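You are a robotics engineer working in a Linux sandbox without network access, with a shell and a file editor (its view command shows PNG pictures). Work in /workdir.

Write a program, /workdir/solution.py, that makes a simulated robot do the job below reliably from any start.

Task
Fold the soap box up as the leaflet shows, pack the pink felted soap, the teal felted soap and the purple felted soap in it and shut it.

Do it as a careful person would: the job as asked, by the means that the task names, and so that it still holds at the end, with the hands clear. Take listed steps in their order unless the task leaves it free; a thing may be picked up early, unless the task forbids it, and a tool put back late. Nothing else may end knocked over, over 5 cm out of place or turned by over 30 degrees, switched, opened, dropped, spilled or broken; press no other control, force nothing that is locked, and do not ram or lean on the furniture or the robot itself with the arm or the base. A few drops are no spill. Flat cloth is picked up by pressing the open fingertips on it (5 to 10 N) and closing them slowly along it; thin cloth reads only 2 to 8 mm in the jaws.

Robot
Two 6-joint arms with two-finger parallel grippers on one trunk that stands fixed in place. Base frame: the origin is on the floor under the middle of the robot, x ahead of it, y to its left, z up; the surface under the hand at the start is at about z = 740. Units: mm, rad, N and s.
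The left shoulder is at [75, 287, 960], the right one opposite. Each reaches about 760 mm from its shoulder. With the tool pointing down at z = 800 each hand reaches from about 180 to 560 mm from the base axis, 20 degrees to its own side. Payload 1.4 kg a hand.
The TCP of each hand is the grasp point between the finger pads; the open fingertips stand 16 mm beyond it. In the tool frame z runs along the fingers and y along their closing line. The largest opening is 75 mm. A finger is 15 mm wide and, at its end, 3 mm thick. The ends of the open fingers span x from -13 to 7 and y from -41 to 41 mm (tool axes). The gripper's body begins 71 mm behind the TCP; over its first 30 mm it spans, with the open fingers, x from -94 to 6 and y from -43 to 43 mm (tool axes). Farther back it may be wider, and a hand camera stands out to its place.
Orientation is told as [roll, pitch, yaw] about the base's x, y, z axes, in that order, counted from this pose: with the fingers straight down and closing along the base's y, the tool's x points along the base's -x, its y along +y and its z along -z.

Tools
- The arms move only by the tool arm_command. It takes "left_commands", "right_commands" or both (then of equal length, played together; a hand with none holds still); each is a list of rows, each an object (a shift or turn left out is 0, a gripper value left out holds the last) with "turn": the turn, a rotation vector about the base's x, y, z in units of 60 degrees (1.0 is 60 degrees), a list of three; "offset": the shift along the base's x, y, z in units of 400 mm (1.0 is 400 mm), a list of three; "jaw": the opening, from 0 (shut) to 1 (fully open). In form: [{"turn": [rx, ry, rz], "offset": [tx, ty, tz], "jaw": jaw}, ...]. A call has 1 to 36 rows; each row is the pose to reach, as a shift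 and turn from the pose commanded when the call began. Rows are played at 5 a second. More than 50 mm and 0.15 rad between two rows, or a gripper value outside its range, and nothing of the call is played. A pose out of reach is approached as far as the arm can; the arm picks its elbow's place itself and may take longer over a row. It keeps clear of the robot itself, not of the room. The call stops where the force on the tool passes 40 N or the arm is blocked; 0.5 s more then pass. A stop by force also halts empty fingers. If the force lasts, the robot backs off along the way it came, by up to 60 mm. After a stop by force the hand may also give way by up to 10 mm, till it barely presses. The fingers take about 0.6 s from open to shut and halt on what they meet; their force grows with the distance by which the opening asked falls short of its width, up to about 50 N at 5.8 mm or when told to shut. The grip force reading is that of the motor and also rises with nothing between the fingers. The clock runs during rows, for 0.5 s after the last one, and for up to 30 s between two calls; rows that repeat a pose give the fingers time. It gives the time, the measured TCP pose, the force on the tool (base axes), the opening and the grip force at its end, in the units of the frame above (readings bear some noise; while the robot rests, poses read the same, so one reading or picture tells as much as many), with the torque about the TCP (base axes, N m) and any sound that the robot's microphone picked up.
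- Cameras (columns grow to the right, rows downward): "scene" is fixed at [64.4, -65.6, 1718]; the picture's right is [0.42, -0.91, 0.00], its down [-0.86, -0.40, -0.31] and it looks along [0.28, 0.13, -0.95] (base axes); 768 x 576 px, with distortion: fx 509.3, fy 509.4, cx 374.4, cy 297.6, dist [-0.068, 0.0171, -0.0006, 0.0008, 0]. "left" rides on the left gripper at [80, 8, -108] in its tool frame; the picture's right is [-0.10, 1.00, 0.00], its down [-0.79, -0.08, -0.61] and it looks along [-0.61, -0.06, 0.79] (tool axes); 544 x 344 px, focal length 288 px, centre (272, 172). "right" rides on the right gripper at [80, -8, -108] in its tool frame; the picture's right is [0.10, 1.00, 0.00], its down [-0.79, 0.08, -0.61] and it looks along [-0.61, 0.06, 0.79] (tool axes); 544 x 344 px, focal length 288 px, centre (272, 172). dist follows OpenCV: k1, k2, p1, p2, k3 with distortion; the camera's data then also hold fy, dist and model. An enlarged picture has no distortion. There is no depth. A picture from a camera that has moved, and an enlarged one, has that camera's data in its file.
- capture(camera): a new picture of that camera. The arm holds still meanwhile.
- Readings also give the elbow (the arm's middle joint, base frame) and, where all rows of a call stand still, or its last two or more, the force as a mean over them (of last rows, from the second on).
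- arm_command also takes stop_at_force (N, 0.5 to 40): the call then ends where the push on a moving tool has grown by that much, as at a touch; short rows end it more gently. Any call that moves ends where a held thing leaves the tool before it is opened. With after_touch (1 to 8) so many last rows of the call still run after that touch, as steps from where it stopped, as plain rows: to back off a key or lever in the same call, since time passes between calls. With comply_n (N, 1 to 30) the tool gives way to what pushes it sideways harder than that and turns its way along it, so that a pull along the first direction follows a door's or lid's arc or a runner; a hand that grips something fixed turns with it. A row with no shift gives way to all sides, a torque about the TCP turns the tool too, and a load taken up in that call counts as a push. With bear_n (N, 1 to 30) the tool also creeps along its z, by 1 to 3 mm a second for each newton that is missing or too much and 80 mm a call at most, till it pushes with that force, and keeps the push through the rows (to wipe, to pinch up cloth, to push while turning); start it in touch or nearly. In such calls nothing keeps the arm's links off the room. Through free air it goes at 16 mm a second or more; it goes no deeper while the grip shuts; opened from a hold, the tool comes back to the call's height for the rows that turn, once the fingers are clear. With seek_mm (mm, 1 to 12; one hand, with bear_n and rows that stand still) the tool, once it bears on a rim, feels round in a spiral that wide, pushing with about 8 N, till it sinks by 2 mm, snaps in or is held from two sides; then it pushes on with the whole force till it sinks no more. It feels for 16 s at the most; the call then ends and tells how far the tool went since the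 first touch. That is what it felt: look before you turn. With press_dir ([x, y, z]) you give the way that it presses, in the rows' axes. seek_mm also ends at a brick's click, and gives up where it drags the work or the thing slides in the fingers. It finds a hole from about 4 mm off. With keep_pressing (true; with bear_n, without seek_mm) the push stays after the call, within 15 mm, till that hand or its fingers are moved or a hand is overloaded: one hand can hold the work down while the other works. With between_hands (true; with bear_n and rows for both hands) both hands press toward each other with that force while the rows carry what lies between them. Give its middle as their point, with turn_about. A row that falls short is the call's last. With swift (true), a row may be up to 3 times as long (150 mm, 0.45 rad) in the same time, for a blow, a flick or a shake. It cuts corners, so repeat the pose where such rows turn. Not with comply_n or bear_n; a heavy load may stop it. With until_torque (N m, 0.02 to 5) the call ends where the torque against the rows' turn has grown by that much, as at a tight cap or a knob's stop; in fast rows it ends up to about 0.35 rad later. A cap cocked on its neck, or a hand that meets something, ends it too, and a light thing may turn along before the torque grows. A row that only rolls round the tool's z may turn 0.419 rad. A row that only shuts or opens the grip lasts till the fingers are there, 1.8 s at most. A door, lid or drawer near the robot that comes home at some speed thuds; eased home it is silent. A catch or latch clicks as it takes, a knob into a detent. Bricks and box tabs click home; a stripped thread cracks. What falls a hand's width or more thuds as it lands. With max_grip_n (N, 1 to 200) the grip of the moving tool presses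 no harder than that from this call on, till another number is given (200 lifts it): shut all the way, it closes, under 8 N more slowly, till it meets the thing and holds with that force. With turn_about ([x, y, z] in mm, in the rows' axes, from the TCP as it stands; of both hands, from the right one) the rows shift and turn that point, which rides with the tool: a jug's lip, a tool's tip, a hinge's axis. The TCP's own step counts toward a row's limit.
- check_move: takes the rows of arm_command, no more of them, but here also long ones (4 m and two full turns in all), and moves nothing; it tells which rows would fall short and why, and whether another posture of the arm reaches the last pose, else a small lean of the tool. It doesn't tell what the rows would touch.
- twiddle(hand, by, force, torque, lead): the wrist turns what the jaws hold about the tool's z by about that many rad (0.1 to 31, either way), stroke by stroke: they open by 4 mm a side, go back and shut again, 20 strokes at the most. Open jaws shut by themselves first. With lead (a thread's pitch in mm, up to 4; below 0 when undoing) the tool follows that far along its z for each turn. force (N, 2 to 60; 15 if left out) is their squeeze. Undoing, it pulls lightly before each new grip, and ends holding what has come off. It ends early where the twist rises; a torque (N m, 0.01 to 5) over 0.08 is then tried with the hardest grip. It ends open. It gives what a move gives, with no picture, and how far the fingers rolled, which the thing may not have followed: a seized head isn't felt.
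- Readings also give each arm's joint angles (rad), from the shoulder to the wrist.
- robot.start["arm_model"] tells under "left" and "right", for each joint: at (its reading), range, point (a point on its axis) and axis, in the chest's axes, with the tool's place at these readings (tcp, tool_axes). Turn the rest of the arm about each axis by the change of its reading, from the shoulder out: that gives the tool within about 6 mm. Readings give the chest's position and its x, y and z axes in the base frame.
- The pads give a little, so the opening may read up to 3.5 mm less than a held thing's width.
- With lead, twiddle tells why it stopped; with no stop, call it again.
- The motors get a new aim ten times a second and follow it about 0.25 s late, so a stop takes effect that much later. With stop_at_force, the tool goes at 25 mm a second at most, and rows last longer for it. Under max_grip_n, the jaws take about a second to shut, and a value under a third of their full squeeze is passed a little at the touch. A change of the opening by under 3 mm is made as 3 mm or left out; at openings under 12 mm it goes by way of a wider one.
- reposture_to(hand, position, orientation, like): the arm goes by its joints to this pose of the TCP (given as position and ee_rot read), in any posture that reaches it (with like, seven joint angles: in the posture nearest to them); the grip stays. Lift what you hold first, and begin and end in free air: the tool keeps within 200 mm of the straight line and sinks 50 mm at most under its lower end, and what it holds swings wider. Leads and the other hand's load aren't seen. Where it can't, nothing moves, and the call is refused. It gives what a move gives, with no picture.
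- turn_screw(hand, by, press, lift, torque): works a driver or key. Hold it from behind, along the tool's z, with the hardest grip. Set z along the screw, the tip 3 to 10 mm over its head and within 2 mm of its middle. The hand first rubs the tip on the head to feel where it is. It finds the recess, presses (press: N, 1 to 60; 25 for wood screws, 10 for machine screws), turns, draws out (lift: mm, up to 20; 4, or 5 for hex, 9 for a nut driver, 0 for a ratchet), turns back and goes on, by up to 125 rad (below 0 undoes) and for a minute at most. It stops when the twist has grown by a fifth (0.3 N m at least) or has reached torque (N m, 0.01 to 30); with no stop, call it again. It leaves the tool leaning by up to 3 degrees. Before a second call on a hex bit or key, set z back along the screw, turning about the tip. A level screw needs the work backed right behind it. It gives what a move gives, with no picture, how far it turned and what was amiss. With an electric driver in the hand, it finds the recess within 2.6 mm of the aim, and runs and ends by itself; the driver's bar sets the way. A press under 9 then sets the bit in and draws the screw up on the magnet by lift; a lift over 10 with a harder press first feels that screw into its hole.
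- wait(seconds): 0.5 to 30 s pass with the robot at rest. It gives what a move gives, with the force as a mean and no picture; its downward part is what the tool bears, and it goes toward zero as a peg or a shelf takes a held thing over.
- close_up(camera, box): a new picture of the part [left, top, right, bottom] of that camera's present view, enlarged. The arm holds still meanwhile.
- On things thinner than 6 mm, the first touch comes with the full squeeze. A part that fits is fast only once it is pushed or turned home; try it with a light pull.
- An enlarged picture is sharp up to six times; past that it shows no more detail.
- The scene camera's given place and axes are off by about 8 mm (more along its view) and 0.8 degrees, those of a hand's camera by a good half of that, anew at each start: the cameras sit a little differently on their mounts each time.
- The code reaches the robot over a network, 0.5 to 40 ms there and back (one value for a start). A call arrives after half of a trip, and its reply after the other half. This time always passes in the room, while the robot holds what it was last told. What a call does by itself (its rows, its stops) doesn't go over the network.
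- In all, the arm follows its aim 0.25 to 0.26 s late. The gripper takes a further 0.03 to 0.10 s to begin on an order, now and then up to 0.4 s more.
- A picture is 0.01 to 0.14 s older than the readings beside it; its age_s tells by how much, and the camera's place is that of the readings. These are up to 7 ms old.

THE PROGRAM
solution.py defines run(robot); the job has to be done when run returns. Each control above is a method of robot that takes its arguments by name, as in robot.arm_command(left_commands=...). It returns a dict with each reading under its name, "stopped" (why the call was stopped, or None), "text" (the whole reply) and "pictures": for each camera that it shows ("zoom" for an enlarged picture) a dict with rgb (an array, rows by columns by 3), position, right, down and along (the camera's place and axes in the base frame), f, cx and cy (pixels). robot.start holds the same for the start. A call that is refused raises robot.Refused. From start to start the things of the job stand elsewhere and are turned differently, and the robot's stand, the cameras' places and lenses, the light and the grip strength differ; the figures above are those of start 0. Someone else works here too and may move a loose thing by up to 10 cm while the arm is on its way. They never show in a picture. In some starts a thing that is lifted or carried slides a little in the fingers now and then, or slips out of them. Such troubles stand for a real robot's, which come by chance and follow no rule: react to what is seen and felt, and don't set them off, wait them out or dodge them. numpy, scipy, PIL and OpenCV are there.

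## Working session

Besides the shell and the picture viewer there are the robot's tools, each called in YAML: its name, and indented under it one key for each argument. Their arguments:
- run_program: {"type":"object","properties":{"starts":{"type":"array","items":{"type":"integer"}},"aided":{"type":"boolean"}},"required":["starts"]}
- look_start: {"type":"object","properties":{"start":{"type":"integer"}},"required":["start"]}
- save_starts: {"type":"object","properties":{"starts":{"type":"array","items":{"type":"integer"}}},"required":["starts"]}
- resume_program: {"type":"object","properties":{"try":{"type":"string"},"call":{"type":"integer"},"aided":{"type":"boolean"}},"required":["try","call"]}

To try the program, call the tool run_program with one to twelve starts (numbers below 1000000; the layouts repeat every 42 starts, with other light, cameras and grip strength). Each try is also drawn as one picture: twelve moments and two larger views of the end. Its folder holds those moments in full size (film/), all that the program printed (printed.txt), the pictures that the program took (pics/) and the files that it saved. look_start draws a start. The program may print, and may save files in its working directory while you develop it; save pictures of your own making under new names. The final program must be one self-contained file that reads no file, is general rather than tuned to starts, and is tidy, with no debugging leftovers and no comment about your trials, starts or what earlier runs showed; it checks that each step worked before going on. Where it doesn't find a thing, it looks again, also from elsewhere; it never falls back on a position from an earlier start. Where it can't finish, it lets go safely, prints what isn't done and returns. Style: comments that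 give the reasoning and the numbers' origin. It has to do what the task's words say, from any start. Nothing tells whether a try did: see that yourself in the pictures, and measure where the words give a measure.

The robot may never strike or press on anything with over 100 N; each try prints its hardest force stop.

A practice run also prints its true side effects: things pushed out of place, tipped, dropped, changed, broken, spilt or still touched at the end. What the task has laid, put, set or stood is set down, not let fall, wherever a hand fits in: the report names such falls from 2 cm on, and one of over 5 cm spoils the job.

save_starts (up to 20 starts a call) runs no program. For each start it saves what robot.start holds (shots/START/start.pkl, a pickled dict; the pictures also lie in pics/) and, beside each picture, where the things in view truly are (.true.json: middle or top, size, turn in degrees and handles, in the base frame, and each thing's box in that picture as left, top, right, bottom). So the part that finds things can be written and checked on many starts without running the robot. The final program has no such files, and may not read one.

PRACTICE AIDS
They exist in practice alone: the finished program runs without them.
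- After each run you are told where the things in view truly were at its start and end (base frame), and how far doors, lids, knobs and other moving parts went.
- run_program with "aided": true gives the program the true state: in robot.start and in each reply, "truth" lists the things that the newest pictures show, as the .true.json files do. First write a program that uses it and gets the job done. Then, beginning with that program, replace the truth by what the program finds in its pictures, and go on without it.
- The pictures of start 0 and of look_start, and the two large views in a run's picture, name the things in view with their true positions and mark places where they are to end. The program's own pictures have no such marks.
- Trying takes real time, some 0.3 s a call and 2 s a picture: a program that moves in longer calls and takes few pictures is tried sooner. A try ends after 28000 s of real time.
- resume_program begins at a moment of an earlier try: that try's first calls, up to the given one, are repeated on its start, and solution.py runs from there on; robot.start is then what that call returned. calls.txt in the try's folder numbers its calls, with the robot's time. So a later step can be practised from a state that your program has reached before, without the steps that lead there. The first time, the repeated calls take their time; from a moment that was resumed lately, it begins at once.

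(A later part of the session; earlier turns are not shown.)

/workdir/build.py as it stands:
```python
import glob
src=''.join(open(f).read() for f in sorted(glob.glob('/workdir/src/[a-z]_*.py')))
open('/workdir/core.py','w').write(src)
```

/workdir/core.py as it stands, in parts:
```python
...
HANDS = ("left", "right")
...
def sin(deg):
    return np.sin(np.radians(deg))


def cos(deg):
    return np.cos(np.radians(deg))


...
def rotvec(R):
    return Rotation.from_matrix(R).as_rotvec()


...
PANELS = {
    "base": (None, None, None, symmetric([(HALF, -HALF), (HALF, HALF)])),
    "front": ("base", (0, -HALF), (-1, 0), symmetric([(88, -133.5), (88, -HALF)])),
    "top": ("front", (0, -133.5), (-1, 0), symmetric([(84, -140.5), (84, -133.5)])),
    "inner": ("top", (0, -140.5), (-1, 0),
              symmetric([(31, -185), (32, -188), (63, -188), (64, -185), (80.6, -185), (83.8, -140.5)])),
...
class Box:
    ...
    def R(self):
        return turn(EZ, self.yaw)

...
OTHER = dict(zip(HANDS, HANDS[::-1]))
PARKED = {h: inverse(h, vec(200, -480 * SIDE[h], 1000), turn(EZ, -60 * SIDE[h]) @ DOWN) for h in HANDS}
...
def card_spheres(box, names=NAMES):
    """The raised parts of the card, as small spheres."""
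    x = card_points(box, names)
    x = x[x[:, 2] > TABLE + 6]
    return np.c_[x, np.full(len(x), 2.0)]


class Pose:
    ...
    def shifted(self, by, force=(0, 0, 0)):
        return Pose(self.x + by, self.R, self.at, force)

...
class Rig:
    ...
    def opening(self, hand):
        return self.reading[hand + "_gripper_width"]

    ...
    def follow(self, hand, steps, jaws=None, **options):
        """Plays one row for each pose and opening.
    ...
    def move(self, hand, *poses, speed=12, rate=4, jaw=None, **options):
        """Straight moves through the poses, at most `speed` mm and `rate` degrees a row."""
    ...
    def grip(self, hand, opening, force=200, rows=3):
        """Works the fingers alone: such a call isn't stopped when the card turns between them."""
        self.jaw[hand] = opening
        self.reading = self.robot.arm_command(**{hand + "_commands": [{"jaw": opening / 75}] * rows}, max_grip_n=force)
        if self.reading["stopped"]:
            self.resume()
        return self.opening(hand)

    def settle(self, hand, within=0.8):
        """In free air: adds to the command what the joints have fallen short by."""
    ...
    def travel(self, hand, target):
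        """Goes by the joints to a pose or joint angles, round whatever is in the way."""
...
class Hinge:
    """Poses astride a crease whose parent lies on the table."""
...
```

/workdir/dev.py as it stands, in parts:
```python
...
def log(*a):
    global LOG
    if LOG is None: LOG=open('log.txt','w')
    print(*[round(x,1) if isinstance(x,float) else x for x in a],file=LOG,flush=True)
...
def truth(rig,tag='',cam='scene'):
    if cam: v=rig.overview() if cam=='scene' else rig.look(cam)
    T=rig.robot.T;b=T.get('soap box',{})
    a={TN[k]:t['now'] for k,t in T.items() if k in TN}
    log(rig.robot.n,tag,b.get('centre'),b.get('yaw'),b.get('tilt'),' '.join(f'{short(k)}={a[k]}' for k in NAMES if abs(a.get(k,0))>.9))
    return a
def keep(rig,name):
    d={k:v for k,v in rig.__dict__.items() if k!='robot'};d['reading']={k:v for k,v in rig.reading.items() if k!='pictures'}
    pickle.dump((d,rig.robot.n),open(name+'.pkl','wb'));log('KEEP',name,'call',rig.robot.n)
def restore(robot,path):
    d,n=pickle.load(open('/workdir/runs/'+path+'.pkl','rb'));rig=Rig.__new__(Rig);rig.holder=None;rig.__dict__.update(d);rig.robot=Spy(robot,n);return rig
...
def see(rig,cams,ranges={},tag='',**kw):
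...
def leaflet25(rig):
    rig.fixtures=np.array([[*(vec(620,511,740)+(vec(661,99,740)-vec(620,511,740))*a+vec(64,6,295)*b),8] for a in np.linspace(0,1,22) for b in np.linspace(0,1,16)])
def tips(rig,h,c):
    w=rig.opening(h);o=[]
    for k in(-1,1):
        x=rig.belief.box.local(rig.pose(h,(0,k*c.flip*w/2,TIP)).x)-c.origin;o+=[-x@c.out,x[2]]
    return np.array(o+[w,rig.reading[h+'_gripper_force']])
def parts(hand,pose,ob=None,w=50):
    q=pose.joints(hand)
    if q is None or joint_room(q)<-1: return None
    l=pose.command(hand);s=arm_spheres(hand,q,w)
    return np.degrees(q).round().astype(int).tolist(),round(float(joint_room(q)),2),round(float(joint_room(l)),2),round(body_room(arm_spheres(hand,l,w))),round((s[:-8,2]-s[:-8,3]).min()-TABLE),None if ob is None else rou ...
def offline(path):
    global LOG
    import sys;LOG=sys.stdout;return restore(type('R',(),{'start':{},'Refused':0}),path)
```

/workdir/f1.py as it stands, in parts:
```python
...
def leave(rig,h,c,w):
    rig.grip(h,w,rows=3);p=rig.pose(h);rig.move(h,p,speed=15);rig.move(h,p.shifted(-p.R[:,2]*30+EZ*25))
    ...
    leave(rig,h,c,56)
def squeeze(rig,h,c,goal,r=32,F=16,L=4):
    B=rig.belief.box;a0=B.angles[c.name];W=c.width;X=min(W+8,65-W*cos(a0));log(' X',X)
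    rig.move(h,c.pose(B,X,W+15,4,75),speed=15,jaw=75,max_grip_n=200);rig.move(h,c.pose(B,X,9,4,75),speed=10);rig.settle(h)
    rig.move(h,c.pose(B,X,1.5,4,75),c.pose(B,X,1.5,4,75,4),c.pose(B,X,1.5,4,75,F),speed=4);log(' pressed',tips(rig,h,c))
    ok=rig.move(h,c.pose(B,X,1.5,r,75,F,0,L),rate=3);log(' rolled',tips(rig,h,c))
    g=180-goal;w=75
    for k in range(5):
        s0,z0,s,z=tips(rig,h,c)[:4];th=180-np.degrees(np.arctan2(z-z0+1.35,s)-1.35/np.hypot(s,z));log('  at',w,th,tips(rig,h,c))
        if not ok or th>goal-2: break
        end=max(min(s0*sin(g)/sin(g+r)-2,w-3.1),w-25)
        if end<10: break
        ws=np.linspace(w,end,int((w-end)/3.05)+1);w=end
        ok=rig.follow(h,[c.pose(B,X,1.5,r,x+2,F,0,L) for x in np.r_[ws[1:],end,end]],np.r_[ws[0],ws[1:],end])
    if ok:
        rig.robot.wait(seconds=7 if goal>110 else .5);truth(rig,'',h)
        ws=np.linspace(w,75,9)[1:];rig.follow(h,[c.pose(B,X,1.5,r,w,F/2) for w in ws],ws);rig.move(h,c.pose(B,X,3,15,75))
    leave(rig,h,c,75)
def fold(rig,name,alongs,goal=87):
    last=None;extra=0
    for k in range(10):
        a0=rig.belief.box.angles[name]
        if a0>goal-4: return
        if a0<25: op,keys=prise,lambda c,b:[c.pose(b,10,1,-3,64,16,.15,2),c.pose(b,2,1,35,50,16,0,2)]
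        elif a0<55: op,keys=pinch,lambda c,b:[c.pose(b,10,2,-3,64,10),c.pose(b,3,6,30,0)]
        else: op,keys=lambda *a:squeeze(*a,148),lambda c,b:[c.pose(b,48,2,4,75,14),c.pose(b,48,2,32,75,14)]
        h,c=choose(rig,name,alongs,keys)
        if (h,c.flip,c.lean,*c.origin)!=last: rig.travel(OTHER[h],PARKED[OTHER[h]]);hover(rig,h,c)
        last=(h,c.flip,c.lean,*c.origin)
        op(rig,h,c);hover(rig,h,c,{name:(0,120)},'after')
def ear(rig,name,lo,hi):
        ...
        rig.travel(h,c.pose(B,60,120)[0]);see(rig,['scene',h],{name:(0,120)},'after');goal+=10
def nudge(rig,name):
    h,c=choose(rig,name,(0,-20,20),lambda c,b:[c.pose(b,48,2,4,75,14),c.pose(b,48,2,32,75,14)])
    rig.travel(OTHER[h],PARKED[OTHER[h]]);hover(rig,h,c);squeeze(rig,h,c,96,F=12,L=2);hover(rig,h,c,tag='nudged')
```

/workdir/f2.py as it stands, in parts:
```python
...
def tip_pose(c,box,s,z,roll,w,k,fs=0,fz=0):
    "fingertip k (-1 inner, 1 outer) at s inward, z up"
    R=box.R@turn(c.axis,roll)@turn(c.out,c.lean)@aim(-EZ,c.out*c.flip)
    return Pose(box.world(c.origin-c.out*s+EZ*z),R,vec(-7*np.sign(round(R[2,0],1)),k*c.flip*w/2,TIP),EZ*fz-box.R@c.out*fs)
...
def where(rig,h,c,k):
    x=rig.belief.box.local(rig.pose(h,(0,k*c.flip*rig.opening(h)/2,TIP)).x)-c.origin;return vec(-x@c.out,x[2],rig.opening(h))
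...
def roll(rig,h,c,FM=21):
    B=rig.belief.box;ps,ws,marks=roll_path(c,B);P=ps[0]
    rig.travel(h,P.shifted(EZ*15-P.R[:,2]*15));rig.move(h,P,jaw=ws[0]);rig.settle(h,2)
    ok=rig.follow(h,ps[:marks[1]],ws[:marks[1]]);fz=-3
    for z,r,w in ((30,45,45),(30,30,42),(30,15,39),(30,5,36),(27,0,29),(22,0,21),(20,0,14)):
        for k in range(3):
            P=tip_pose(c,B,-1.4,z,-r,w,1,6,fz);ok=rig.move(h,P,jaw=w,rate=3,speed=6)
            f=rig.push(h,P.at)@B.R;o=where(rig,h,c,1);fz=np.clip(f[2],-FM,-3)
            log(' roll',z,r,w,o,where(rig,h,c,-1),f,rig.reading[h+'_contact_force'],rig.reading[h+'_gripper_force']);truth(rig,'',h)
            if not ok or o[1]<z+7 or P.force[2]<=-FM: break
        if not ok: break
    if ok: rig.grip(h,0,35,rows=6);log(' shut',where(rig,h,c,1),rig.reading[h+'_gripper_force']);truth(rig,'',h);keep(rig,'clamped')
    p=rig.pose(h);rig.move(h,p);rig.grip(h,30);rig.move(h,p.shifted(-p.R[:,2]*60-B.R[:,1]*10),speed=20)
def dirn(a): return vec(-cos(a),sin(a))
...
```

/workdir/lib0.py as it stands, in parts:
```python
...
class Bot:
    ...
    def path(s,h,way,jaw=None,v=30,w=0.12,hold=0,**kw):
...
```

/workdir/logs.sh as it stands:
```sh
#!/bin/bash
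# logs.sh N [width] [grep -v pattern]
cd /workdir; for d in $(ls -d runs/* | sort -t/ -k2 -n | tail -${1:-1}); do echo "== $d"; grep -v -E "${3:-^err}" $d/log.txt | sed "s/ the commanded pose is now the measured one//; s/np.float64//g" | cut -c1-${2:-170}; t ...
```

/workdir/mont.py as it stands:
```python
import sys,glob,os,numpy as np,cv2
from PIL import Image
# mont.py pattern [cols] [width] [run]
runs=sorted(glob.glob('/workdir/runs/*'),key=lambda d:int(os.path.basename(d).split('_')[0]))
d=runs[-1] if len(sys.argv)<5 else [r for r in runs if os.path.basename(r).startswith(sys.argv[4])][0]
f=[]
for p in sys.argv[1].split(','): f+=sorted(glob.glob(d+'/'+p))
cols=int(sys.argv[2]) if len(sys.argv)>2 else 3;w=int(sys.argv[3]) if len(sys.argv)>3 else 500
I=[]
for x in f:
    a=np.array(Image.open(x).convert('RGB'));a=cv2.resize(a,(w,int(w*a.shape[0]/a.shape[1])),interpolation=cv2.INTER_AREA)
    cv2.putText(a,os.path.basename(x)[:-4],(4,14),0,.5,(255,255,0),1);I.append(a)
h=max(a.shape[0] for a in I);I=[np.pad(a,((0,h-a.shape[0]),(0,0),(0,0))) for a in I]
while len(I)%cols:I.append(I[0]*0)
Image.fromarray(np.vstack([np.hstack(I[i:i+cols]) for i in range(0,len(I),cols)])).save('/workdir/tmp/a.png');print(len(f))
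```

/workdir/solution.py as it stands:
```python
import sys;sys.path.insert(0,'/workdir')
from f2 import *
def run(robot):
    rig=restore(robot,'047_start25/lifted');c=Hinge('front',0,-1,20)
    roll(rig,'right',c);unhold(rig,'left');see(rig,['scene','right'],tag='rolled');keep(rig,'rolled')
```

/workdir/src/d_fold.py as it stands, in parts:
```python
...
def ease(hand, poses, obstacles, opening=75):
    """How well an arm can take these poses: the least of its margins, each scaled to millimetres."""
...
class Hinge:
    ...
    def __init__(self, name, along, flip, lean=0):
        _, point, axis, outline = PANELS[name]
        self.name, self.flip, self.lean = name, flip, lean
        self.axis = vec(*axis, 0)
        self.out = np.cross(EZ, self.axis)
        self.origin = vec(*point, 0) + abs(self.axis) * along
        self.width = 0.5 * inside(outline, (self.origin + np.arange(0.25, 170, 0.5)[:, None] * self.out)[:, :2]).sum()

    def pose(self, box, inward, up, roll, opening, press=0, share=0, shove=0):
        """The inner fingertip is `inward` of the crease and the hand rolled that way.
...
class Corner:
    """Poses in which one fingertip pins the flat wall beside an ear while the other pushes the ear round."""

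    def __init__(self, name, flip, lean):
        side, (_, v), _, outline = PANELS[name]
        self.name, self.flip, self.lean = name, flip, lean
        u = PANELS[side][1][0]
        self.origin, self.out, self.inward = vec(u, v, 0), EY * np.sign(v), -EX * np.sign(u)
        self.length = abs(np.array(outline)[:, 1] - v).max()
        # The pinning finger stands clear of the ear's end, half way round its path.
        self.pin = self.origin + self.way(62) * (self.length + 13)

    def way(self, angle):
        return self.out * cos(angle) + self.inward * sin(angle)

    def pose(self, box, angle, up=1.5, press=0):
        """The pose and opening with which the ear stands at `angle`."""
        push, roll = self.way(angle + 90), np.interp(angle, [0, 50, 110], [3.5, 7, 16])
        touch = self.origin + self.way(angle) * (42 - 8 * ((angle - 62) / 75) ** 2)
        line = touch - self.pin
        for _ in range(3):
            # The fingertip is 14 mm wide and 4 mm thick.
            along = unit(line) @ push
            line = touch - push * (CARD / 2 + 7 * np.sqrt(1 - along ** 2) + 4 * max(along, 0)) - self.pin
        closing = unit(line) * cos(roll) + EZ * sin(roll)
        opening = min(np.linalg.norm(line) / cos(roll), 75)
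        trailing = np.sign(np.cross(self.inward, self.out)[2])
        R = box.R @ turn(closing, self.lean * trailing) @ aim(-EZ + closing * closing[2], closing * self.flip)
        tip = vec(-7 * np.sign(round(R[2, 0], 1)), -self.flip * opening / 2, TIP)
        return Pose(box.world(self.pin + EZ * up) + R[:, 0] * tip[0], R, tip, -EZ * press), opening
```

resume_program:
  try: "047_start25"
  call: 418
  aided: true

```text
start 25: the program ran to its end; ended at 692 s after 35 calls; force stops 0; side effects: none; picture: runs/048_start25/film.png
truly, at the start (base frame, mm): soap box middle [388.0, 188.0, 741.0], turned -5.0 degrees; pink felted soap middle [485.0, -131.0, 755.0], turned -97.0 degrees; soap box inside top [388.0, 190.0, 743.0], turned -5.0 degrees; teal felted soap middle [569.0, -140.0, 755.0], turned -97.0 degrees; purple felted soap middle [654.0, -150.0, 755.0], turned -97.0 degrees; soap box left front ear middle [268.0, 87.0, 741.0], turned to -0.0 degrees (shut 90.0, open 0.0); soap box left side middle [278.0, 199.0, 741.0], turned to 0.0 degrees (shut 90.0, open 0.0); soap box front wall middle [377.0, 79.0, 741.0], turned to -0.0 degrees (shut 90.0, open 0.0); soap box wall top middle [375.0, 52.0, 741.0], turned to -0.0 degrees (shut 90.0, open 0.0); soap box inner wall middle [372.0, 26.0, 741.0], turned to 0.0 degrees (shut 90.0, open 0.0); soap box left back ear middle [289.0, 308.0, 741.0], turned to 0.0 degrees (shut 90.0, open 0.0); soap box right front ear middle [487.0, 66.0, 741.0], turned to -0.0 degrees (shut 90.0, open 0.0); soap box back wall middle [398.0, 298.0, 741.0], turned to -0.0 degrees (shut 90.0, open 0.0); soap box right side middle [497.0, 178.0, 741.0], turned to 0.0 degrees (shut 90.0, open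 0.0); soap box right back ear middle [508.0, 287.0, 741.0], turned to 0.0 degrees (shut 90.0, open 0.0); soap box left lid wing middle [309.0, 415.0, 741.0], turned to 0.0 degrees (shut 90.0, open 0.0)
truly, at the end (base frame, mm): soap box middle [379.0, 191.0, 742.0], turned -8.0 degrees; pink felted soap middle [485.0, -131.0, 755.0], turned -97.0 degrees; soap box inside top [379.0, 192.0, 743.0], turned -8.0 degrees; teal felted soap middle [569.0, -140.0, 755.0], turned -97.0 degrees; purple felted soap middle [654.0, -150.0, 755.0], turned -97.0 degrees; soap box inner wall middle [365.0, 93.0, 798.0], turned to 70.6 degrees (shut 90.0, open 0.0); soap box wall top middle [362.0, 75.0, 782.0], turned to 22.7 degrees (shut 90.0, open 0.0); soap box front wall middle [364.0, 90.0, 760.0], turned to 51.4 degrees (shut 90.0, open 0.0); soap box left front ear middle [308.0, 113.0, 767.0], turned to 83.4 degrees (shut 90.0, open 0.0); soap box right back ear middle [483.0, 287.0, 765.0], turned to -3.4 degrees (shut 90.0, open 0.0); soap box back wall middle [394.0, 300.0, 742.0], turned to -0.0 degrees (shut 90.0, open 0.0); soap box right front ear middle [426.0, 96.0, 768.0], turned to 82.9 degrees (shut 90.0, open 0.0); soap box right side middle [467.0, 178.0, 765.0], turned to 84.4 degrees (shut 90.0, open 0.0); soap box left back ear middle [329.0, 289.0, 767.0], turned to 74.3 degrees (shut 90.0, open 0.0); soap box left side middle [291.0, 203.0, 765.0], turned to 85.0 degrees (shut 90.0, open 0.0); soap box lid middle [409.0, 404.0, 741.0], turned to 0.0 degrees (shut 90.0, open 0.0)
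truly, parts that move: soap box left front ear turns from 90 (shut) to 0 (open) degrees: -0 at the start, -0 to 92.2 on the way, 83.4 at the end; soap box left side turns from 90 (shut) to 0 (open) degrees: 0 at the start, 0 to 92.1 on the way, 85 at the end; soap box front wall turns from 90 (shut) to 0 (open) degrees: -0 at the start, -0.1 to 91 on the way, 51.4 at the end; soap box wall top turns from 90 (shut) to 0 (open) degrees: -0 at the start, -1.9 to 46.4 on the way, 22.7 at the end; soap box inner wall turns from 90 (shut) to 0 (open) degrees: 0 at the start, 0 to 122.7 on the way, 70.6 at the end; soap box left back ear turns from 90 (shut) to 0 (open) degrees: 0 at the start, 0 to 74.4 on the way, 74.3 at the end; soap box right front ear turns from 90 (shut) to 0 (open) degrees: -0 at the start, -0 to 92.2 on the way, 82.9 at the end; soap box back wall turns from 90 (shut) to 0 (open) degrees: -0 at the start, -0 to 0.1 on the way, -0 at the end
```

```bash
cd /workdir && ./logs.sh 1 200 'seen|pressed|rolled \[ '; python3 mont.py 'o*rolled.jpg' 2 500
```

```text
== runs/048_start25
 roll 30 45 45 [-0.1 36.4 45.9] [31.5 69.8 45.9] [ 0.7  7.  -4.5] [1.9, -5.9, -0.4] 0.5
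423  [386.0, 197.0, 741.0] -6.0 0 front=91.0 top=5.8 inner=58.7 far=76.5 FFE=92.2 FBE=-3.4 near=76.5 NFE=92.2 NBE=74.3
 roll 30 30 42 [-0.5 38.1 43. ] [36.3 60.4 43. ] [ 0.9  7.4 -7. ] [-7.1, -13.8, 7.3] 0.5
425  [386.0, 197.0, 741.0] -6.0 0 front=90.9 top=7.4 inner=75.7 far=77.6 FFE=92.0 FBE=-3.4 near=77.6 NFE=92.0 NBE=74.3
 roll 30 30 42 [-0.4 36.  43.4] [36.9 58.2 43.4] [ 0.6  6.6 -8.3] [0.2, -5.6, 9.2] 2.8
427  [386.0, 197.0, 741.0] -6.0 0 front=90.9 top=8.9 inner=77.9 far=78.0 FFE=92.1 FBE=-3.4 near=78.0 NFE=92.2 NBE=74.3
 roll 30 15 39 [-0.1 42.7 40.5] [38.8 54.1 40.5] [  1.    7.3 -11.7] [-3.9, -12.4, 11.8] 0.9
429  [386.0, 197.0, 741.0] -6.0 0 front=90.9 top=10.6 inner=85.4 far=79.0 FFE=92.0 FBE=-3.4 near=79.0 NFE=92.0 NBE=74.3
 roll 30 15 39 [-0.5 38.7 40.5] [38.4 49.9 40.5] [  0.7   6.8 -13.8] [-1.7, -8.9, 14.7] 2.2
431  [386.0, 197.0, 741.0] -6.0 0 front=90.7 top=10.7 inner=92.0 far=79.8 FFE=91.4 FBE=-3.4 near=79.8 NFE=91.4 NBE=74.3
 roll 30 15 39 [-0.  35.9 40.6] [38.9 47.2 40.6] [  0.4   6.4 -14.9] [1.4, -5.9, 15.1] 1.9
433  [386.0, 197.0, 741.0] -6.0 0 front=90.7 top=11.7 inner=96.2 far=80.5 FFE=91.3 FBE=-3.4 near=80.5 NFE=91.3 NBE=74.3
 roll 30 5 36 [ 0.2 38.  37.4] [37.4 42.3 37.4] [  0.4   6.5 -16.5] [-3.9, -13.3, 16.3] 5.8
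435  [386.0, 197.0, 741.0] -6.0 0 front=90.7 top=14.3 inner=102.7 far=81.7 FFE=91.2 FBE=-3.4 near=81.7 NFE=91.2 NBE=74.3
 roll 30 5 36 [-0.  35.2 36.4] [36.2 39.  36.4] [  0.3   6.2 -17.4] [-5.6, -12.4, 17.8] 6.7
437  [386.0, 197.0, 741.0] -6.0 0 front=90.6 top=14.8 inner=106.9 far=82.4 FFE=91.0 FBE=-3.4 near=82.4 NFE=91.0 NBE=74.3
 roll 27 0 29 [-0.2 35.  30.4] [30.2 35.7 30.4] [  0.4   6.3 -19.1] [-2.6, -10.3, 19.3] 19.4
439  [386.0, 197.0, 741.0] -6.0 0 front=90.6 top=18.9 inner=113.2 far=83.7 FFE=90.9 FBE=-3.4 near=83.7 NFE=90.9 NBE=74.3
 roll 27 0 29 [-0.8 28.7 30.3] [29.5 29.  30.3] [  0.2   5.9 -19. ] [-0.6, -7.5, 20.1] 8.6
441  [386.0, 197.0, 741.0] -6.0 0 front=90.6 top=24.8 inner=115.0 far=84.8 FFE=90.9 FBE=-3.4 near=84.8 NFE=90.9 NBE=74.3
 roll 22 0 21 [-1.2 28.3 22.8] [21.6 28.7 22.8] [  0.3   6.3 -20.2] [1.3, -3.0, 19.5] 23.7
443  [386.0, 197.0, 741.0] -6.0 0 front=89.6 top=33.2 inner=117.7 far=85.7 FFE=89.6 FBE=-3.4 near=85.7 NFE=89.6 NBE=74.3
  TEXT 444 ['stopped in row 2 (right hand): the held thing left the tool;']
 roll 20 0 14 [-5.7 22.3 13.8] [ 8.1 22.2 13.8] [-0.1  0.1  0.3] [1.2, 2.0, -0.7] 6.8
447  [385.0, 193.0, 742.0] -6.0 0 front=90.5 top=46.0 inner=122.7 far=87.4 FFE=89.9 FBE=-3.4 near=87.4 NFE=89.9 NBE=74.3
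453 rolled [379.0, 191.0, 742.0] -8.0 0 front=51.4 top=22.7 inner=70.6 far=84.4 FFE=82.9 FBE=-3.4 near=85.0 NFE=83.4 NBE=74.3
KEEP rolled call 453
2
```

```bash
cd /workdir && python3 - <<'E'
s=open('f2.py').read()
s=s.replace("(27,0,29),(22,0,21),(20,0,14)):","(27,0,29),(20,0,29)):")
s=s.replace("    if ok: rig.grip(h,0,35,rows=6);log(' shut',where(rig,h,c,1),rig.reading[h+'_gripper_force']);truth(rig,'',h);keep(rig,'clamped')\n",
"""    for w in (20,12,0):
        rig.grip(h,w,rows=5);log(' shut',where(rig,h,c,1),rig.reading[h+'_gripper_force']);truth(rig,'',h)
    keep(rig,'clamped')
    for r in (0,8,16):
        ok=rig.move(h,tip_pose(c,B,-1.4,20,r,9,1,3,-10));log(' shear',r,where(rig,h,c,1),where(rig,h,c,-1));truth(rig,'',h)
""")
s=s.replace("c=Hinge('front',0,-1,20)","c=Hinge('front',0,-1,25)")
open('f2.py','w').write(s)
E
sed -i "s/-1,20)/-1,27)/" solution.py; python3 - <<'E'
from f2 import *
rig=offline('047_start25/lifted');B=rig.belief.box;c=Hinge('front',0,-1,27)
for r in (0,8,16): print(parts('right',tip_pose(c,B,-1.4,20,r,9,1,3,-10)))
E
```

```text
([56, 60, 61, 45, 113, 58], 0.75, 0.79, 51, 79, None)
([57, 71, 39, 63, 117, 59], 0.43, 0.51, 56, 73, None)
None
```

```bash
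cd /workdir && sed -i 's/for r in (0,8,16):/for r in (0,9):/' f2.py
```

```text
(no output)
```

resume_program:
  try: "047_start25"
  call: 418
  aided: true

```text
start 25: the program ran to its end; ended at 705 s after 43 calls; force stops 0; side effects: none; picture: runs/049_start25/film.png
truly, at the start (base frame, mm): soap box middle [388.0, 188.0, 741.0], turned -5.0 degrees; pink felted soap middle [485.0, -131.0, 755.0], turned -97.0 degrees; soap box inside top [388.0, 190.0, 743.0], turned -5.0 degrees; teal felted soap middle [569.0, -140.0, 755.0], turned -97.0 degrees; purple felted soap middle [654.0, -150.0, 755.0], turned -97.0 degrees; soap box left front ear middle [268.0, 87.0, 741.0], turned to -0.0 degrees (shut 90.0, open 0.0); soap box left side middle [278.0, 199.0, 741.0], turned to 0.0 degrees (shut 90.0, open 0.0); soap box front wall middle [377.0, 79.0, 741.0], turned to -0.0 degrees (shut 90.0, open 0.0); soap box wall top middle [375.0, 52.0, 741.0], turned to -0.0 degrees (shut 90.0, open 0.0); soap box inner wall middle [372.0, 26.0, 741.0], turned to 0.0 degrees (shut 90.0, open 0.0); soap box left back ear middle [289.0, 308.0, 741.0], turned to 0.0 degrees (shut 90.0, open 0.0); soap box right front ear middle [487.0, 66.0, 741.0], turned to -0.0 degrees (shut 90.0, open 0.0); soap box back wall middle [398.0, 298.0, 741.0], turned to -0.0 degrees (shut 90.0, open 0.0); soap box right side middle [497.0, 178.0, 741.0], turned to 0.0 degrees (shut 90.0, open 0.0); soap box right back ear middle [508.0, 287.0, 741.0], turned to 0.0 degrees (shut 90.0, open 0.0); soap box left lid wing middle [309.0, 415.0, 741.0], turned to 0.0 degrees (shut 90.0, open 0.0)
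truly, at the end (base frame, mm): soap box middle [382.0, 229.0, 741.0], turned -10.0 degrees; pink felted soap middle [485.0, -131.0, 755.0], turned -97.0 degrees; soap box inside top [382.0, 231.0, 743.0], turned -10.0 degrees; teal felted soap middle [569.0, -140.0, 755.0], turned -97.0 degrees; purple felted soap middle [654.0, -150.0, 755.0], turned -97.0 degrees; soap box inner wall middle [365.0, 135.0, 795.0], turned to 72.8 degrees (shut 90.0, open 0.0); soap box wall top middle [362.0, 114.0, 782.0], turned to 31.2 degrees (shut 90.0, open 0.0); soap box front wall middle [364.0, 129.0, 760.0], turned to 51.6 degrees (shut 90.0, open 0.0); soap box left front ear middle [308.0, 154.0, 767.0], turned to 83.4 degrees (shut 90.0, open 0.0); soap box right side middle [469.0, 214.0, 765.0], turned to 84.4 degrees (shut 90.0, open 0.0); soap box right front ear middle [426.0, 133.0, 768.0], turned to 82.9 degrees (shut 90.0, open 0.0); soap box right back ear middle [490.0, 321.0, 765.0], turned to -3.4 degrees (shut 90.0, open 0.0); soap box back wall middle [401.0, 338.0, 742.0], turned to 0.1 degrees (shut 90.0, open 0.0); soap box left back ear middle [335.0, 329.0, 767.0], turned to 74.2 degrees (shut 90.0, open 0.0); soap box left side middle [295.0, 244.0, 765.0], turned to 85.0 degrees (shut 90.0, open 0.0); soap box lid middle [419.0, 441.0, 742.0], turned to -0.1 degrees (shut 90.0, open 0.0)
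truly, parts that move: soap box left front ear turns from 90 (shut) to 0 (open) degrees: -0 at the start, -0 to 91.8 on the way, 83.4 at the end; soap box left side turns from 90 (shut) to 0 (open) degrees: 0 at the start, 0 to 87.8 on the way, 85 at the end; soap box front wall turns from 90 (shut) to 0 (open) degrees: -0 at the start, -0 to 90.9 on the way, 51.6 at the end; soap box wall top turns from 90 (shut) to 0 (open) degrees: -0 at the start, -0 to 58.5 on the way, 31.2 at the end; soap box inner wall turns from 90 (shut) to 0 (open) degrees: 0 at the start, 0 to 124.2 on the way, 72.8 at the end; soap box left back ear turns from 90 (shut) to 0 (open) degrees: 0 at the start, 0 to 74.3 on the way, 74.2 at the end; soap box right front ear turns from 90 (shut) to 0 (open) degrees: -0 at the start, -0 to 91.8 on the way, 82.9 at the end; soap box back wall turns from 90 (shut) to 0 (open) degrees: -0 at the start, -0.9 to 0.4 on the way, 0.1 at the end
```

```bash
cd /workdir && ./logs.sh 1 200 'seen|pressed|rolled \[ ' | tail -24; python3 mont.py 'o*rolled.jpg' 2 500
```

```text
433  [386.0, 197.0, 741.0] -6.0 0 front=90.7 top=11.7 inner=96.5 far=80.6 FFE=91.3 FBE=-3.4 near=80.6 NFE=91.3 NBE=74.3
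 roll 30 5 36 [ 0.6 39.2 37.5] [37.9 43.6 37.5] [  0.7   6.5 -16.5] [-3.7, -12.3, 16.6] 7.1
435  [386.0, 197.0, 741.0] -6.0 0 front=90.7 top=13.6 inner=102.4 far=81.6 FFE=91.2 FBE=-3.4 near=81.6 NFE=91.2 NBE=74.3
 roll 30 5 36 [ 0.1 35.9 36. ] [35.9 39.9 36. ] [  0.3   6.3 -17.4] [1.6, -5.0, 19.3] 6.6
437  [386.0, 197.0, 741.0] -6.0 0 front=90.6 top=14.5 inner=107.3 far=82.4 FFE=91.0 FBE=-3.4 near=82.4 NFE=91.0 NBE=74.3
 roll 27 0 29 [ 0.3 36.5 30.3] [30.6 37.2 30.3] [  0.6   6.4 -19.3] [-3.2, -11.4, 19.3] 15.0
439  [386.0, 197.0, 741.0] -6.0 0 front=90.6 top=19.9 inner=111.6 far=83.7 FFE=91.0 FBE=-3.4 near=83.8 NFE=91.0 NBE=74.3
  TEXT 440 ['stopped in row 2 (right hand): the held thing left the tool;']
 roll 27 0 29 [-2.8 26.8 28.9] [26.  26.9 28.9] [-0.1  0.   0. ] [1.2, 0.6, 0.9] 4.7
443  [387.0, 195.0, 742.0] -6.0 0 front=89.5 top=26.5 inner=118.0 far=85.6 FFE=89.6 FBE=-3.4 near=85.6 NFE=89.6 NBE=74.3
  TEXT 444 ['stopped in row 4 (right hand): the held thing left the tool;']
 shut [-1.7 26.6 20.2] 3.6
447  [387.0, 197.0, 742.0] -6.0 0 front=90.4 top=31.7 inner=124.2 far=86.8 FFE=89.9 FBE=-3.4 near=86.8 NFE=89.9 NBE=74.3
 shut [ 2.9 26.8 13.3] 7.4
449  [387.0, 200.0, 742.0] -6.0 0 front=90.5 top=45.8 inner=122.6 far=87.3 FFE=89.9 FBE=-3.4 near=87.3 NFE=89.9 NBE=74.3
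 shut [ 4.4 26.   7.9] 56.1
451  [387.0, 202.0, 742.0] -6.0 0 front=90.7 top=56.1 inner=123.0 far=87.6 FFE=90.0 FBE=-3.4 near=87.6 NFE=90.0 NBE=74.3
KEEP clamped call 451
 shear 0 [ 6.2 26.1  8.2] [14.4 26.3  8.2]
453  [387.0, 202.0, 742.0] -6.0 1 front=90.6 top=57.2 inner=122.0 far=87.7 FFE=90.0 FBE=-3.4 near=87.7 NFE=90.0 NBE=74.3
 shear 9 [34.6 26.9  8.1] [42.7 26.8  8.1]
455  [395.0, 231.0, 741.0] -7.0 0 front=90.6 top=58.5 inner=120.9 far=87.8 FFE=90.0 FBE=-3.4 near=87.7 NFE=90.0 NBE=74.3
461 rolled [382.0, 229.0, 741.0] -10.0 0 front=51.6 top=31.2 inner=72.8 far=84.4 FFE=82.9 FBE=-3.4 near=85.0 NFE=83.4 NBE=74.2
KEEP rolled call 461
2
```

```bash
cd /workdir
python3 - <<'E'
s=open('f1.py').read()
a=s.index('def squeeze');b=s.index('def fold')
s=s[:a]+'''def squeeze(rig,h,c,goal,r=32,F=16,L=3):
    B=rig.belief.box;a0=B.angles[c.name];W=c.width;X=min(W+8,65-W*cos(a0));log(' X',X)
    rig.move(h,c.pose(B,X,W+15,4,75),speed=15,jaw=75,max_grip_n=200);rig.move(h,c.pose(B,X,9,4,75),speed=10);rig.settle(h)
    rig.move(h,c.pose(B,X,1.5,4,75),c.pose(B,X,1.5,4,75,4),c.pose(B,X,1.5,4,75,F),speed=4);log(' pressed',tips(rig,h,c))
    ok=rig.move(h,c.pose(B,X,1.5,r,75,F,0,L),rate=3);log(' rolled',tips(rig,h,c))
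    w=X*sin(42)/sin(42+r)-2;ws=np.linspace(75,w,int((75-w)/3.05)+1)
    ok=ok and rig.follow(h,[c.pose(B,X,1.5,r,x+2,F,np.interp(x,[w,60],[.3,0]),L) for x in np.r_[ws[1:],w,w]],np.r_[ws,w]);log(' closed',tips(rig,h,c));truth(rig,'',h)
    rho=np.hypot(X-w*cos(r),w*sin(r));e=np.degrees(np.arcsin(rho*sin(180-goal)/w))
    if ok: ok=rig.move(h,c.pose(B,rho*cos(180-goal)+w*cos(e),1.5,e,w,F+2,.65),rate=2);log(' flat',tips(rig,h,c))
    if ok:
        rig.robot.wait(seconds=8);truth(rig,'',h);rig.move(h,c.pose(B,X+3,1.5,r,w,F,.3),rate=3)
        ws=np.linspace(w,75,9)[1:];rig.follow(h,[c.pose(B,X+3,1.5,r,w,F/2) for w in ws],ws);rig.move(h,c.pose(B,X+3,3,15,75))
    leave(rig,h,c,75)
'''+s[b:]
s=s.replace("def fold(rig,name,alongs,goal=87):","def fold(rig,name,alongs,goal=98,top=168):").replace("squeeze(*a,148)","squeeze(*a,top)")
a=s.index('def ear');b=s.index('def nudge')
s=s[:a]+'''def ear(rig,name,lo=80,top=145):
    angs=lambda a,b:np.linspace(a,b,int(abs(b-a)/5)+2)
    for k in range(5):
        box=rig.belief.box;a0=box.angles[name];side=box.angles[PANELS[name][0]]
        if a0>lo: return
        s=a0-17;goal=min(s+122,top);mid=(s+goal)/2+3
        ob=np.vstack([rig.fixtures,card_spheres(box)]);best=(-1e9,)
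        for h,fl,le in itertools.product(HANDS,(1,-1),(10,15,20,25)):
            c=Corner(name,fl,le,mid);ps=[c.pose(box,a,1.5,16)[0] for a in np.linspace(s,goal,8)]+[c.pose(box,s,110)[0]]
            good=(ps[3].R[:,0]@box.R@c.way(mid+90))>0
            e=ease(h,ps,ob)[0];sc=min(e,12)+4*good-abs(le-(15 if good else 25))/4+e/100
            if sc>best[0]: best=(sc,h,c,e,good)
        _,h,c,e,good=best;log('choose',name,h,c.flip,c.lean,e,good,s,goal)
        rig.travel(OTHER[h],PARKED[OTHER[h]])
        rig.travel(h,c.pose(box,s,110)[0]);rig.grip(h,75,rows=1);see(rig,['scene',h]);B=rig.belief.box
        P,w=c.pose(B,s,55);rig.move(h,P,speed=20,jaw=w);rig.move(h,c.pose(B,s,9)[0]);rig.settle(h)
        rig.move(h,c.pose(B,s)[0],c.pose(B,s,1.5,4)[0],c.pose(B,s,1.5,16)[0],speed=4)
        def go(a,b,F):
            ps,ws=zip(*[c.pose(B,x,1.5,F) for x in angs(a,b)]);ok=rig.follow(h,ps+ps[-1:],ws[:1]+ws);P,w=c.pose(B,b,1.5,F);p=rig.pose(h,P.at)
            log('  swept',b,(p.x-P.x)@B.R,np.degrees(rotvec(p.R@P.R.T)),w,rig.opening(h));return ok
        ok=go(s,goal,16)
        if ok: rig.robot.wait(seconds=7);truth(rig,'',h);ok=go(goal,.63*goal-20,12)
        p=rig.pose(h);rig.move(h,p,p.shifted(-p.R[:,2]*65),speed=15);rig.grip(h,75,rows=1)
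        rig.travel(h,c.pose(B,mid,120)[0]);see(rig,['scene',h],{name:(0,120)},'after')
        if goal==top: top+=8
'''+s[b:]
open('f1.py','w').write(s)
s=open('src/d_fold.py').read()
s=s.replace("def __init__(self, name, flip, lean):\n        side,","def __init__(self, name, flip, lean, middle):\n        side,")
s=s.replace("self.name, self.flip, self.lean = name, flip, lean\n        u =","self.name, self.flip, self.lean, self.middle = name, flip, lean, middle\n        u =")
s=s.replace("self.way(62) * (self.length + 13)","self.way(middle) * (self.length + 13)")
s=s.replace("np.interp(angle, [0, 50, 110], [3.5, 7, 16])","np.interp(angle - self.middle, [-62, -12, 48], [3.5, 7, 16])")
s=s.replace("((angle - 62) / 75)","((angle - self.middle) / 75)")
open('src/d_fold.py','w').write(s)
E
python3 build.py; cat runs/041_start25/solution.py; grep -c . runs/041_start25/calls.txt
cat > solution.py <<'E'
import sys;sys.path.insert(0,'/workdir')
from f2 import *
def run(robot):
    rig=restore(robot,'041_start25/cal');leaflet25(rig)
    for n in('near','far'): fold(rig,n,(0,-20,20));keep(rig,n)
    for n in('near front ear','far front ear','near back ear','far back ear'): ear(rig,n);keep(rig,n.replace(' ','_'))
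E
```

```text
import sys,time;sys.path.insert(0,'/workdir')
from dev import *
def choose(rig,name,alongs,keys,leans=(0,20,-20)):
    box=rig.belief.box;ob=np.vstack([rig.fixtures,card_spheres(box,[n for n in NAMES if name not in lineage(n)])]);best=(-1e9,)
    for h,al,fl,le in itertools.product(HANDS,alongs,(1,-1),leans):
        c=Hinge(name,al,fl,le);e=ease(h,keys(c,box)+[c.pose(box,30,110,-3,75)],ob)[0]
        sc=min(e,20)-abs(le)/4-abs(al-alongs[0])/15+e/100+(fl>0)
        if sc>best[0]: best=(sc,h,c,e)
    log('choose',name,best[1],best[2].origin,best[2].flip,best[2].lean,best[3]);return best[1:3]
def hover(rig,h,c,rng={},tag=''):
    rig.travel(h,c.pose(rig.belief.box,30,110,-3,75));rig.grip(h,75,rows=1) if rig.opening(h)<70 else 0;see(rig,['scene',h],rng,tag)
def leave(rig,h,c,w):
    rig.grip(h,w,rows=3);p=rig.pose(h);rig.move(h,p,speed=15);rig.move(h,p.shifted(-p.R[:,2]*30+EZ*25))
def prise(rig,h,c,F=16,L=2,r=35):
    B=rig.belief.box;e=c.width*cos(B.angles[c.name]);w=e+17
    rig.move(h,c.pose(B,10,9,-3,w),speed=10,jaw=w,max_grip_n=200);rig.settle(h)
    rig.move(h,c.pose(B,10,1.5,-3,w,0,.15),c.pose(B,10,1.5,-3,w,4,.15),speed=4)
    w=e+5;rig.grip(h,w,rows=2);log(' near',tips(rig,h,c));rig.move(h,c.pose(B,4,1.5,-3,w,4,.15),c.pose(B,4,1.5,-3,w,F,.15,L),speed=5);log(' pressed',tips(rig,h,c))
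    w=e-1;rig.grip(h,w,rows=3);log(' clamp',w,tips(rig,h,c))
    ok=rig.move(h,c.pose(B,2,1.5,r,w+3,F,0,L),rate=2,speed=8);log(' rolled',tips(rig,h,c))
    if ok: rig.robot.wait(seconds=3);rig.move(h,c.pose(B,2,1.5,r-15,w+3,F/3),c.pose(B,2,3,r-15,w+3),rate=5)
    leave(rig,h,c,w+14)
def pinch(rig,h,c,r=32):
    B=rig.belief.box;w=c.width*cos(B.angles[c.name])+18
    rig.move(h,c.pose(B,10,9,-5,w),speed=10,jaw=w,max_grip_n=200);rig.settle(h)
    rig.move(h,c.pose(B,9,3,-5,w,2),speed=4)
    rig.grip(h,0,rows=5);log(' pinch',tips(rig,h,c))
    ok=rig.opening(h)<8;z=np.clip(tips(rig,h,c)[1],4,40)
    arc=lambda t,f:c.pose(B,z*sin(t)+1.4*cos(t),z*cos(t),t,2.5,f)
    if ok: ok=rig.move(h,*[arc(t,2.5) for t in np.linspace(0,r,4)],speed=8);log(' over',tips(rig,h,c));rig.robot.wait(seconds=4)
    if ok: rig.move(h,arc(r/2,2),arc(0,1),rate=6)
    leave(rig,h,c,56)
def squeeze(rig,h,c,goal,r=32,F=16,L=4):
    B=rig.belief.box;a0=B.angles[c.name];W=c.width;X=min(W+8,65-W*cos(a0));log(' X',X)
    rig.move(h,c.pose(B,X,W+15,4,75),speed=15,jaw=75,max_grip_n=200);rig.move(h,c.pose(B,X,9,4,75),speed=10);rig.settle(h)
    rig.move(h,c.pose(B,X,1.5,4,75),c.pose(B,X,1.5,4,75,4),c.pose(B,X,1.5,4,75,F),speed=4);log(' pressed',tips(rig,h,c))
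    ok=rig.move(h,c.pose(B,X,1.5,r,75,F,0,L),rate=3);log(' rolled',tips(rig,h,c))
    g=180-goal;w=75
    for k in range(5):
        s0,z0,s,z=tips(rig,h,c)[:4];th=180-np.degrees(np.arctan2(z-z0+1.35,s)-1.35/np.hypot(s,z));log('  at',w,th,tips(rig,h,c))
        if not ok or th>goal-2: break
        end=max(min(s0*sin(g)/sin(g+r)-2,w-3.1),w-25)
        if end<10: break
        ws=np.linspace(w,end,int((w-end)/3.05)+1);w=end
        ok=rig.follow(h,[c.pose(B,X,1.5,r,x+2,F,0,L) for x in np.r_[ws[1:],end,end]],np.r_[ws[0],ws[1:],end])
    if ok:
        rig.robot.wait(seconds=7);truth(rig,'',h)
        ws=np.linspace(w,75,9)[1:];rig.follow(h,[c.pose(B,X,1.5,r,w,F/2) for w in ws],ws);rig.move(h,c.pose(B,X,3,15,75))
    leave(rig,h,c,75)
def fold(rig,name,alongs,goal=87):
    last=None;extra=0
    for k in range(10):
        a0=rig.belief.box.angles[name]
        if a0>goal-4: return
        if a0<25: op,keys=prise,lambda c,b:[c.pose(b,10,1,-3,64,16,.15,2),c.pose(b,2,1,35,50,16,0,2)]
        elif a0<55: op,keys=pinch,lambda c,b:[c.pose(b,10,2,-3,64,10),c.pose(b,3,6,30,0)]
        else: op,keys=lambda *a:squeeze(*a,148),lambda c,b:[c.pose(b,48,2,4,75,14),c.pose(b,48,2,32,75,14)]
        h,c=choose(rig,name,alongs,keys)
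        if (h,c.flip,c.lean,*c.origin)!=last: rig.travel(OTHER[h],PARKED[OTHER[h]]);hover(rig,h,c)
        last=(h,c.flip,c.lean,*c.origin)
        op(rig,h,c);hover(rig,h,c,{name:(0,120)},'after')
def ear(rig,name,lo,hi):
    goal=(lo+hi)/2/.6;angs=lambda a,b:np.linspace(a,b,int(abs(b-a)/5)+2)
    for k in range(4):
        box=rig.belief.box;a0=box.angles[name]
        if a0>lo: return
        ob=np.vstack([rig.fixtures,card_spheres(box)]);best=(-1e9,)
        for h,fl,le in itertools.product(HANDS,(1,-1),(0,10,20,-10)):
            c=Corner(name,fl,le);ps=[c.pose(box,a,1.5,16)[0] for a in(-12,60,goal)]+[c.pose(box,-12,110)[0]]
            good=(ps[1].R[:,0]@box.R@c.way(150))>0
            e=ease(h,ps,ob)[0];sc=min(e,12)+4*good-abs(le-(0 if good else 15))/4+e/100
            if sc>best[0]: best=(sc,h,c,e,good)
        _,h,c,e,good=best;log('choose',name,h,c.flip,c.lean,e,good,'top', c.pose(box,60)[0].R[:,2]@box.R@c.way(150))
        rig.travel(OTHER[h],PARKED[OTHER[h]]);s=a0-14
        rig.travel(h,c.pose(box,s,110)[0]);rig.grip(h,75,rows=1);see(rig,['scene',h]);B=rig.belief.box
        P,w=c.pose(B,s,55);rig.move(h,P,speed=20,jaw=w);rig.move(h,c.pose(B,s,9)[0]);rig.settle(h)
        rig.move(h,c.pose(B,s)[0],c.pose(B,s,1.5,4)[0],c.pose(B,s,1.5,16)[0],speed=4)
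        def go(a,b,F):
            ps,ws=zip(*[c.pose(B,x,1.5,F) for x in angs(a,b)]);ok=rig.follow(h,ps+ps[-1:],ws[:1]+ws);P,w=c.pose(B,b,1.5,F);p=rig.pose(h,P.at)
            log('  swept',b,(p.x-P.x)@B.R,np.degrees(rotvec(p.R@P.R.T)),w,rig.opening(h));return ok
        ok=go(s,60,16);truth(rig,'',h);ok=ok and go(60,goal,16)
        if ok: rig.robot.wait(seconds=7);truth(rig,'',h);ok=go(goal,.6*goal-15,12)
        p=rig.pose(h);rig.move(h,p,p.shifted(-p.R[:,2]*65),speed=15);rig.grip(h,75,rows=1)
        rig.travel(h,c.pose(B,60,120)[0]);see(rig,['scene',h],{name:(0,120)},'after');goal+=10
def run(robot):
    rig=boot(robot);calib(rig);keep(rig,'cal')
    for name in('near','far'):
        fold(rig,name,(0,-40,40));keep(rig,name)
    for name,lo,hi in(('near front ear',68,90),('far front ear',68,90),('near back ear',72,96),('far back ear',72,96)):
        ear(rig,name,lo,hi);keep(rig,name.replace(' ','_'))
253
```

resume_program:
  try: "041_start25"
  call: 18
  aided: true

```text
start 25: the program crashed; ended at 1260 s after 713 calls; force stops 1, the hardest at 40 N; side effects: none; picture: runs/050_start25/film.png
truly, at the start (base frame, mm): soap box middle [388.0, 188.0, 741.0], turned -5.0 degrees; pink felted soap middle [485.0, -131.0, 755.0], turned -97.0 degrees; soap box inside top [388.0, 190.0, 743.0], turned -5.0 degrees; teal felted soap middle [569.0, -140.0, 755.0], turned -97.0 degrees; purple felted soap middle [654.0, -150.0, 755.0], turned -97.0 degrees; soap box left front ear middle [268.0, 87.0, 741.0], turned to -0.0 degrees (shut 90.0, open 0.0); soap box left side middle [278.0, 199.0, 741.0], turned to 0.0 degrees (shut 90.0, open 0.0); soap box front wall middle [377.0, 79.0, 741.0], turned to -0.0 degrees (shut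 90.0, open 0.0); soap box wall top middle [375.0, 52.0, 741.0], turned to -0.0 degrees (shut 90.0, open 0.0); soap box inner wall middle [372.0, 26.0, 741.0], turned to 0.0 degrees (shut 90.0, open 0.0); soap box left back ear middle [289.0, 308.0, 741.0], turned to 0.0 degrees (shut 90.0, open 0.0); soap box right front ear middle [487.0, 66.0, 741.0], turned to -0.0 degrees (shut 90.0, open 0.0); soap box back wall middle [398.0, 298.0, 741.0], turned to -0.0 degrees (shut 90.0, open 0.0); soap box right side middle [497.0, 178.0, 741.0], turned to 0.0 degrees (shut 90.0, open 0.0); soap box right back ear middle [508.0, 287.0, 741.0], turned to 0.0 degrees (shut 90.0, open 0.0); soap box left lid wing middle [309.0, 415.0, 741.0], turned to 0.0 degrees (shut 90.0, open 0.0)
truly, at the end (base frame, mm): soap box middle [472.0, 182.0, 742.0], turned 10.0 degrees; pink felted soap middle [485.0, -131.0, 755.0], turned -97.0 degrees; soap box inside top [472.0, 184.0, 743.0], turned 10.0 degrees; teal felted soap middle [569.0, -140.0, 755.0], turned -97.0 degrees; purple felted soap middle [654.0, -150.0, 755.0], turned -97.0 degrees; soap box left back ear middle [366.0, 274.0, 765.0], turned to 4.8 degrees (shut 90.0, open 0.0); soap box back wall middle [452.0, 291.0, 742.0], turned to 0.1 degrees (shut 90.0, open 0.0); soap box lid middle [434.0, 394.0, 741.0], turned to 0.0 degrees (shut 90.0, open 0.0); soap box right back ear middle [544.0, 306.0, 764.0], turned to -1.2 degrees (shut 90.0, open 0.0); soap box left lid wing middle [335.0, 379.0, 742.0], turned to 0.3 degrees (shut 90.0, open 0.0); soap box left side middle [383.0, 166.0, 765.0], turned to 81.1 degrees (shut 90.0, open 0.0); soap box right side middle [563.0, 198.0, 765.0], turned to 76.2 degrees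 (shut 90.0, open 0.0); soap box lid flap middle [416.0, 493.0, 742.0], turned to 0.0 degrees (shut 90.0, open 0.0); leaflet middle [699.0, 311.0, 888.0], turned -85.0 degrees; soap box right front ear middle [550.0, 109.0, 772.0], turned to 85.2 degrees (shut 90.0, open 0.0); soap box left front ear middle [406.0, 56.0, 765.0], turned to 5.3 degrees (shut 90.0, open 0.0)
truly, parts that move: soap box left front ear turns from 90 (shut) to 0 (open) degrees: -0 at the start, -6.4 to 20.5 on the way, 5.3 at the end; soap box left side turns from 90 (shut) to 0 (open) degrees: 0 at the start, 0 to 137.2 on the way, 81.1 at the end; soap box front wall turns from 90 (shut) to 0 (open) degrees: -0 at the start, -9.9 to 0.4 on the way, -0.4 at the end; soap box wall top turns from 90 (shut) to 0 (open) degrees: -0 at the start, -0.3 to 4.6 on the way, 0.2 at the end; soap box inner wall turns from 90 (shut) to 0 (open) degrees: 0 at the start, 0 to 4.3 on the way, 0.2 at the end; soap box left back ear turns from 90 (shut) to 0 (open) degrees: 0 at the start, -6.4 to 6.2 on the way, 4.8 at the end; soap box right front ear turns from 90 (shut) to 0 (open) degrees: -0 at the start, -8.4 to 143.9 on the way, 85.2 at the end; soap box back wall turns from 90 (shut) to 0 (open) degrees: -0 at the start, -0.6 to 2.2 on the way, 0.1 at the end
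Traceback (most recent call last):
  File "solution.py", line 6, in run
    for n in('near front ear','far front ear','near back ear','far back ear'): ear(rig,n);keep(rig,n.replace(' ','_'))
                                                                               ~~~^^^^^^^
  File "/workdir/f1.py", line 72, in ear
    rig.travel(h,c.pose(box,s,110)[0]);rig.grip(h,75,rows=1);see(rig,['scene',h]);B=rig.belief.box
    ~~~~~~~~~~^^^^^^^^^^^^^^^^^^^^^^^^
  File "/workdir/core.py", line 783, in travel
    raise GiveUp("a pose is out of reach")
core.GiveUp: a pose is out of reach
```

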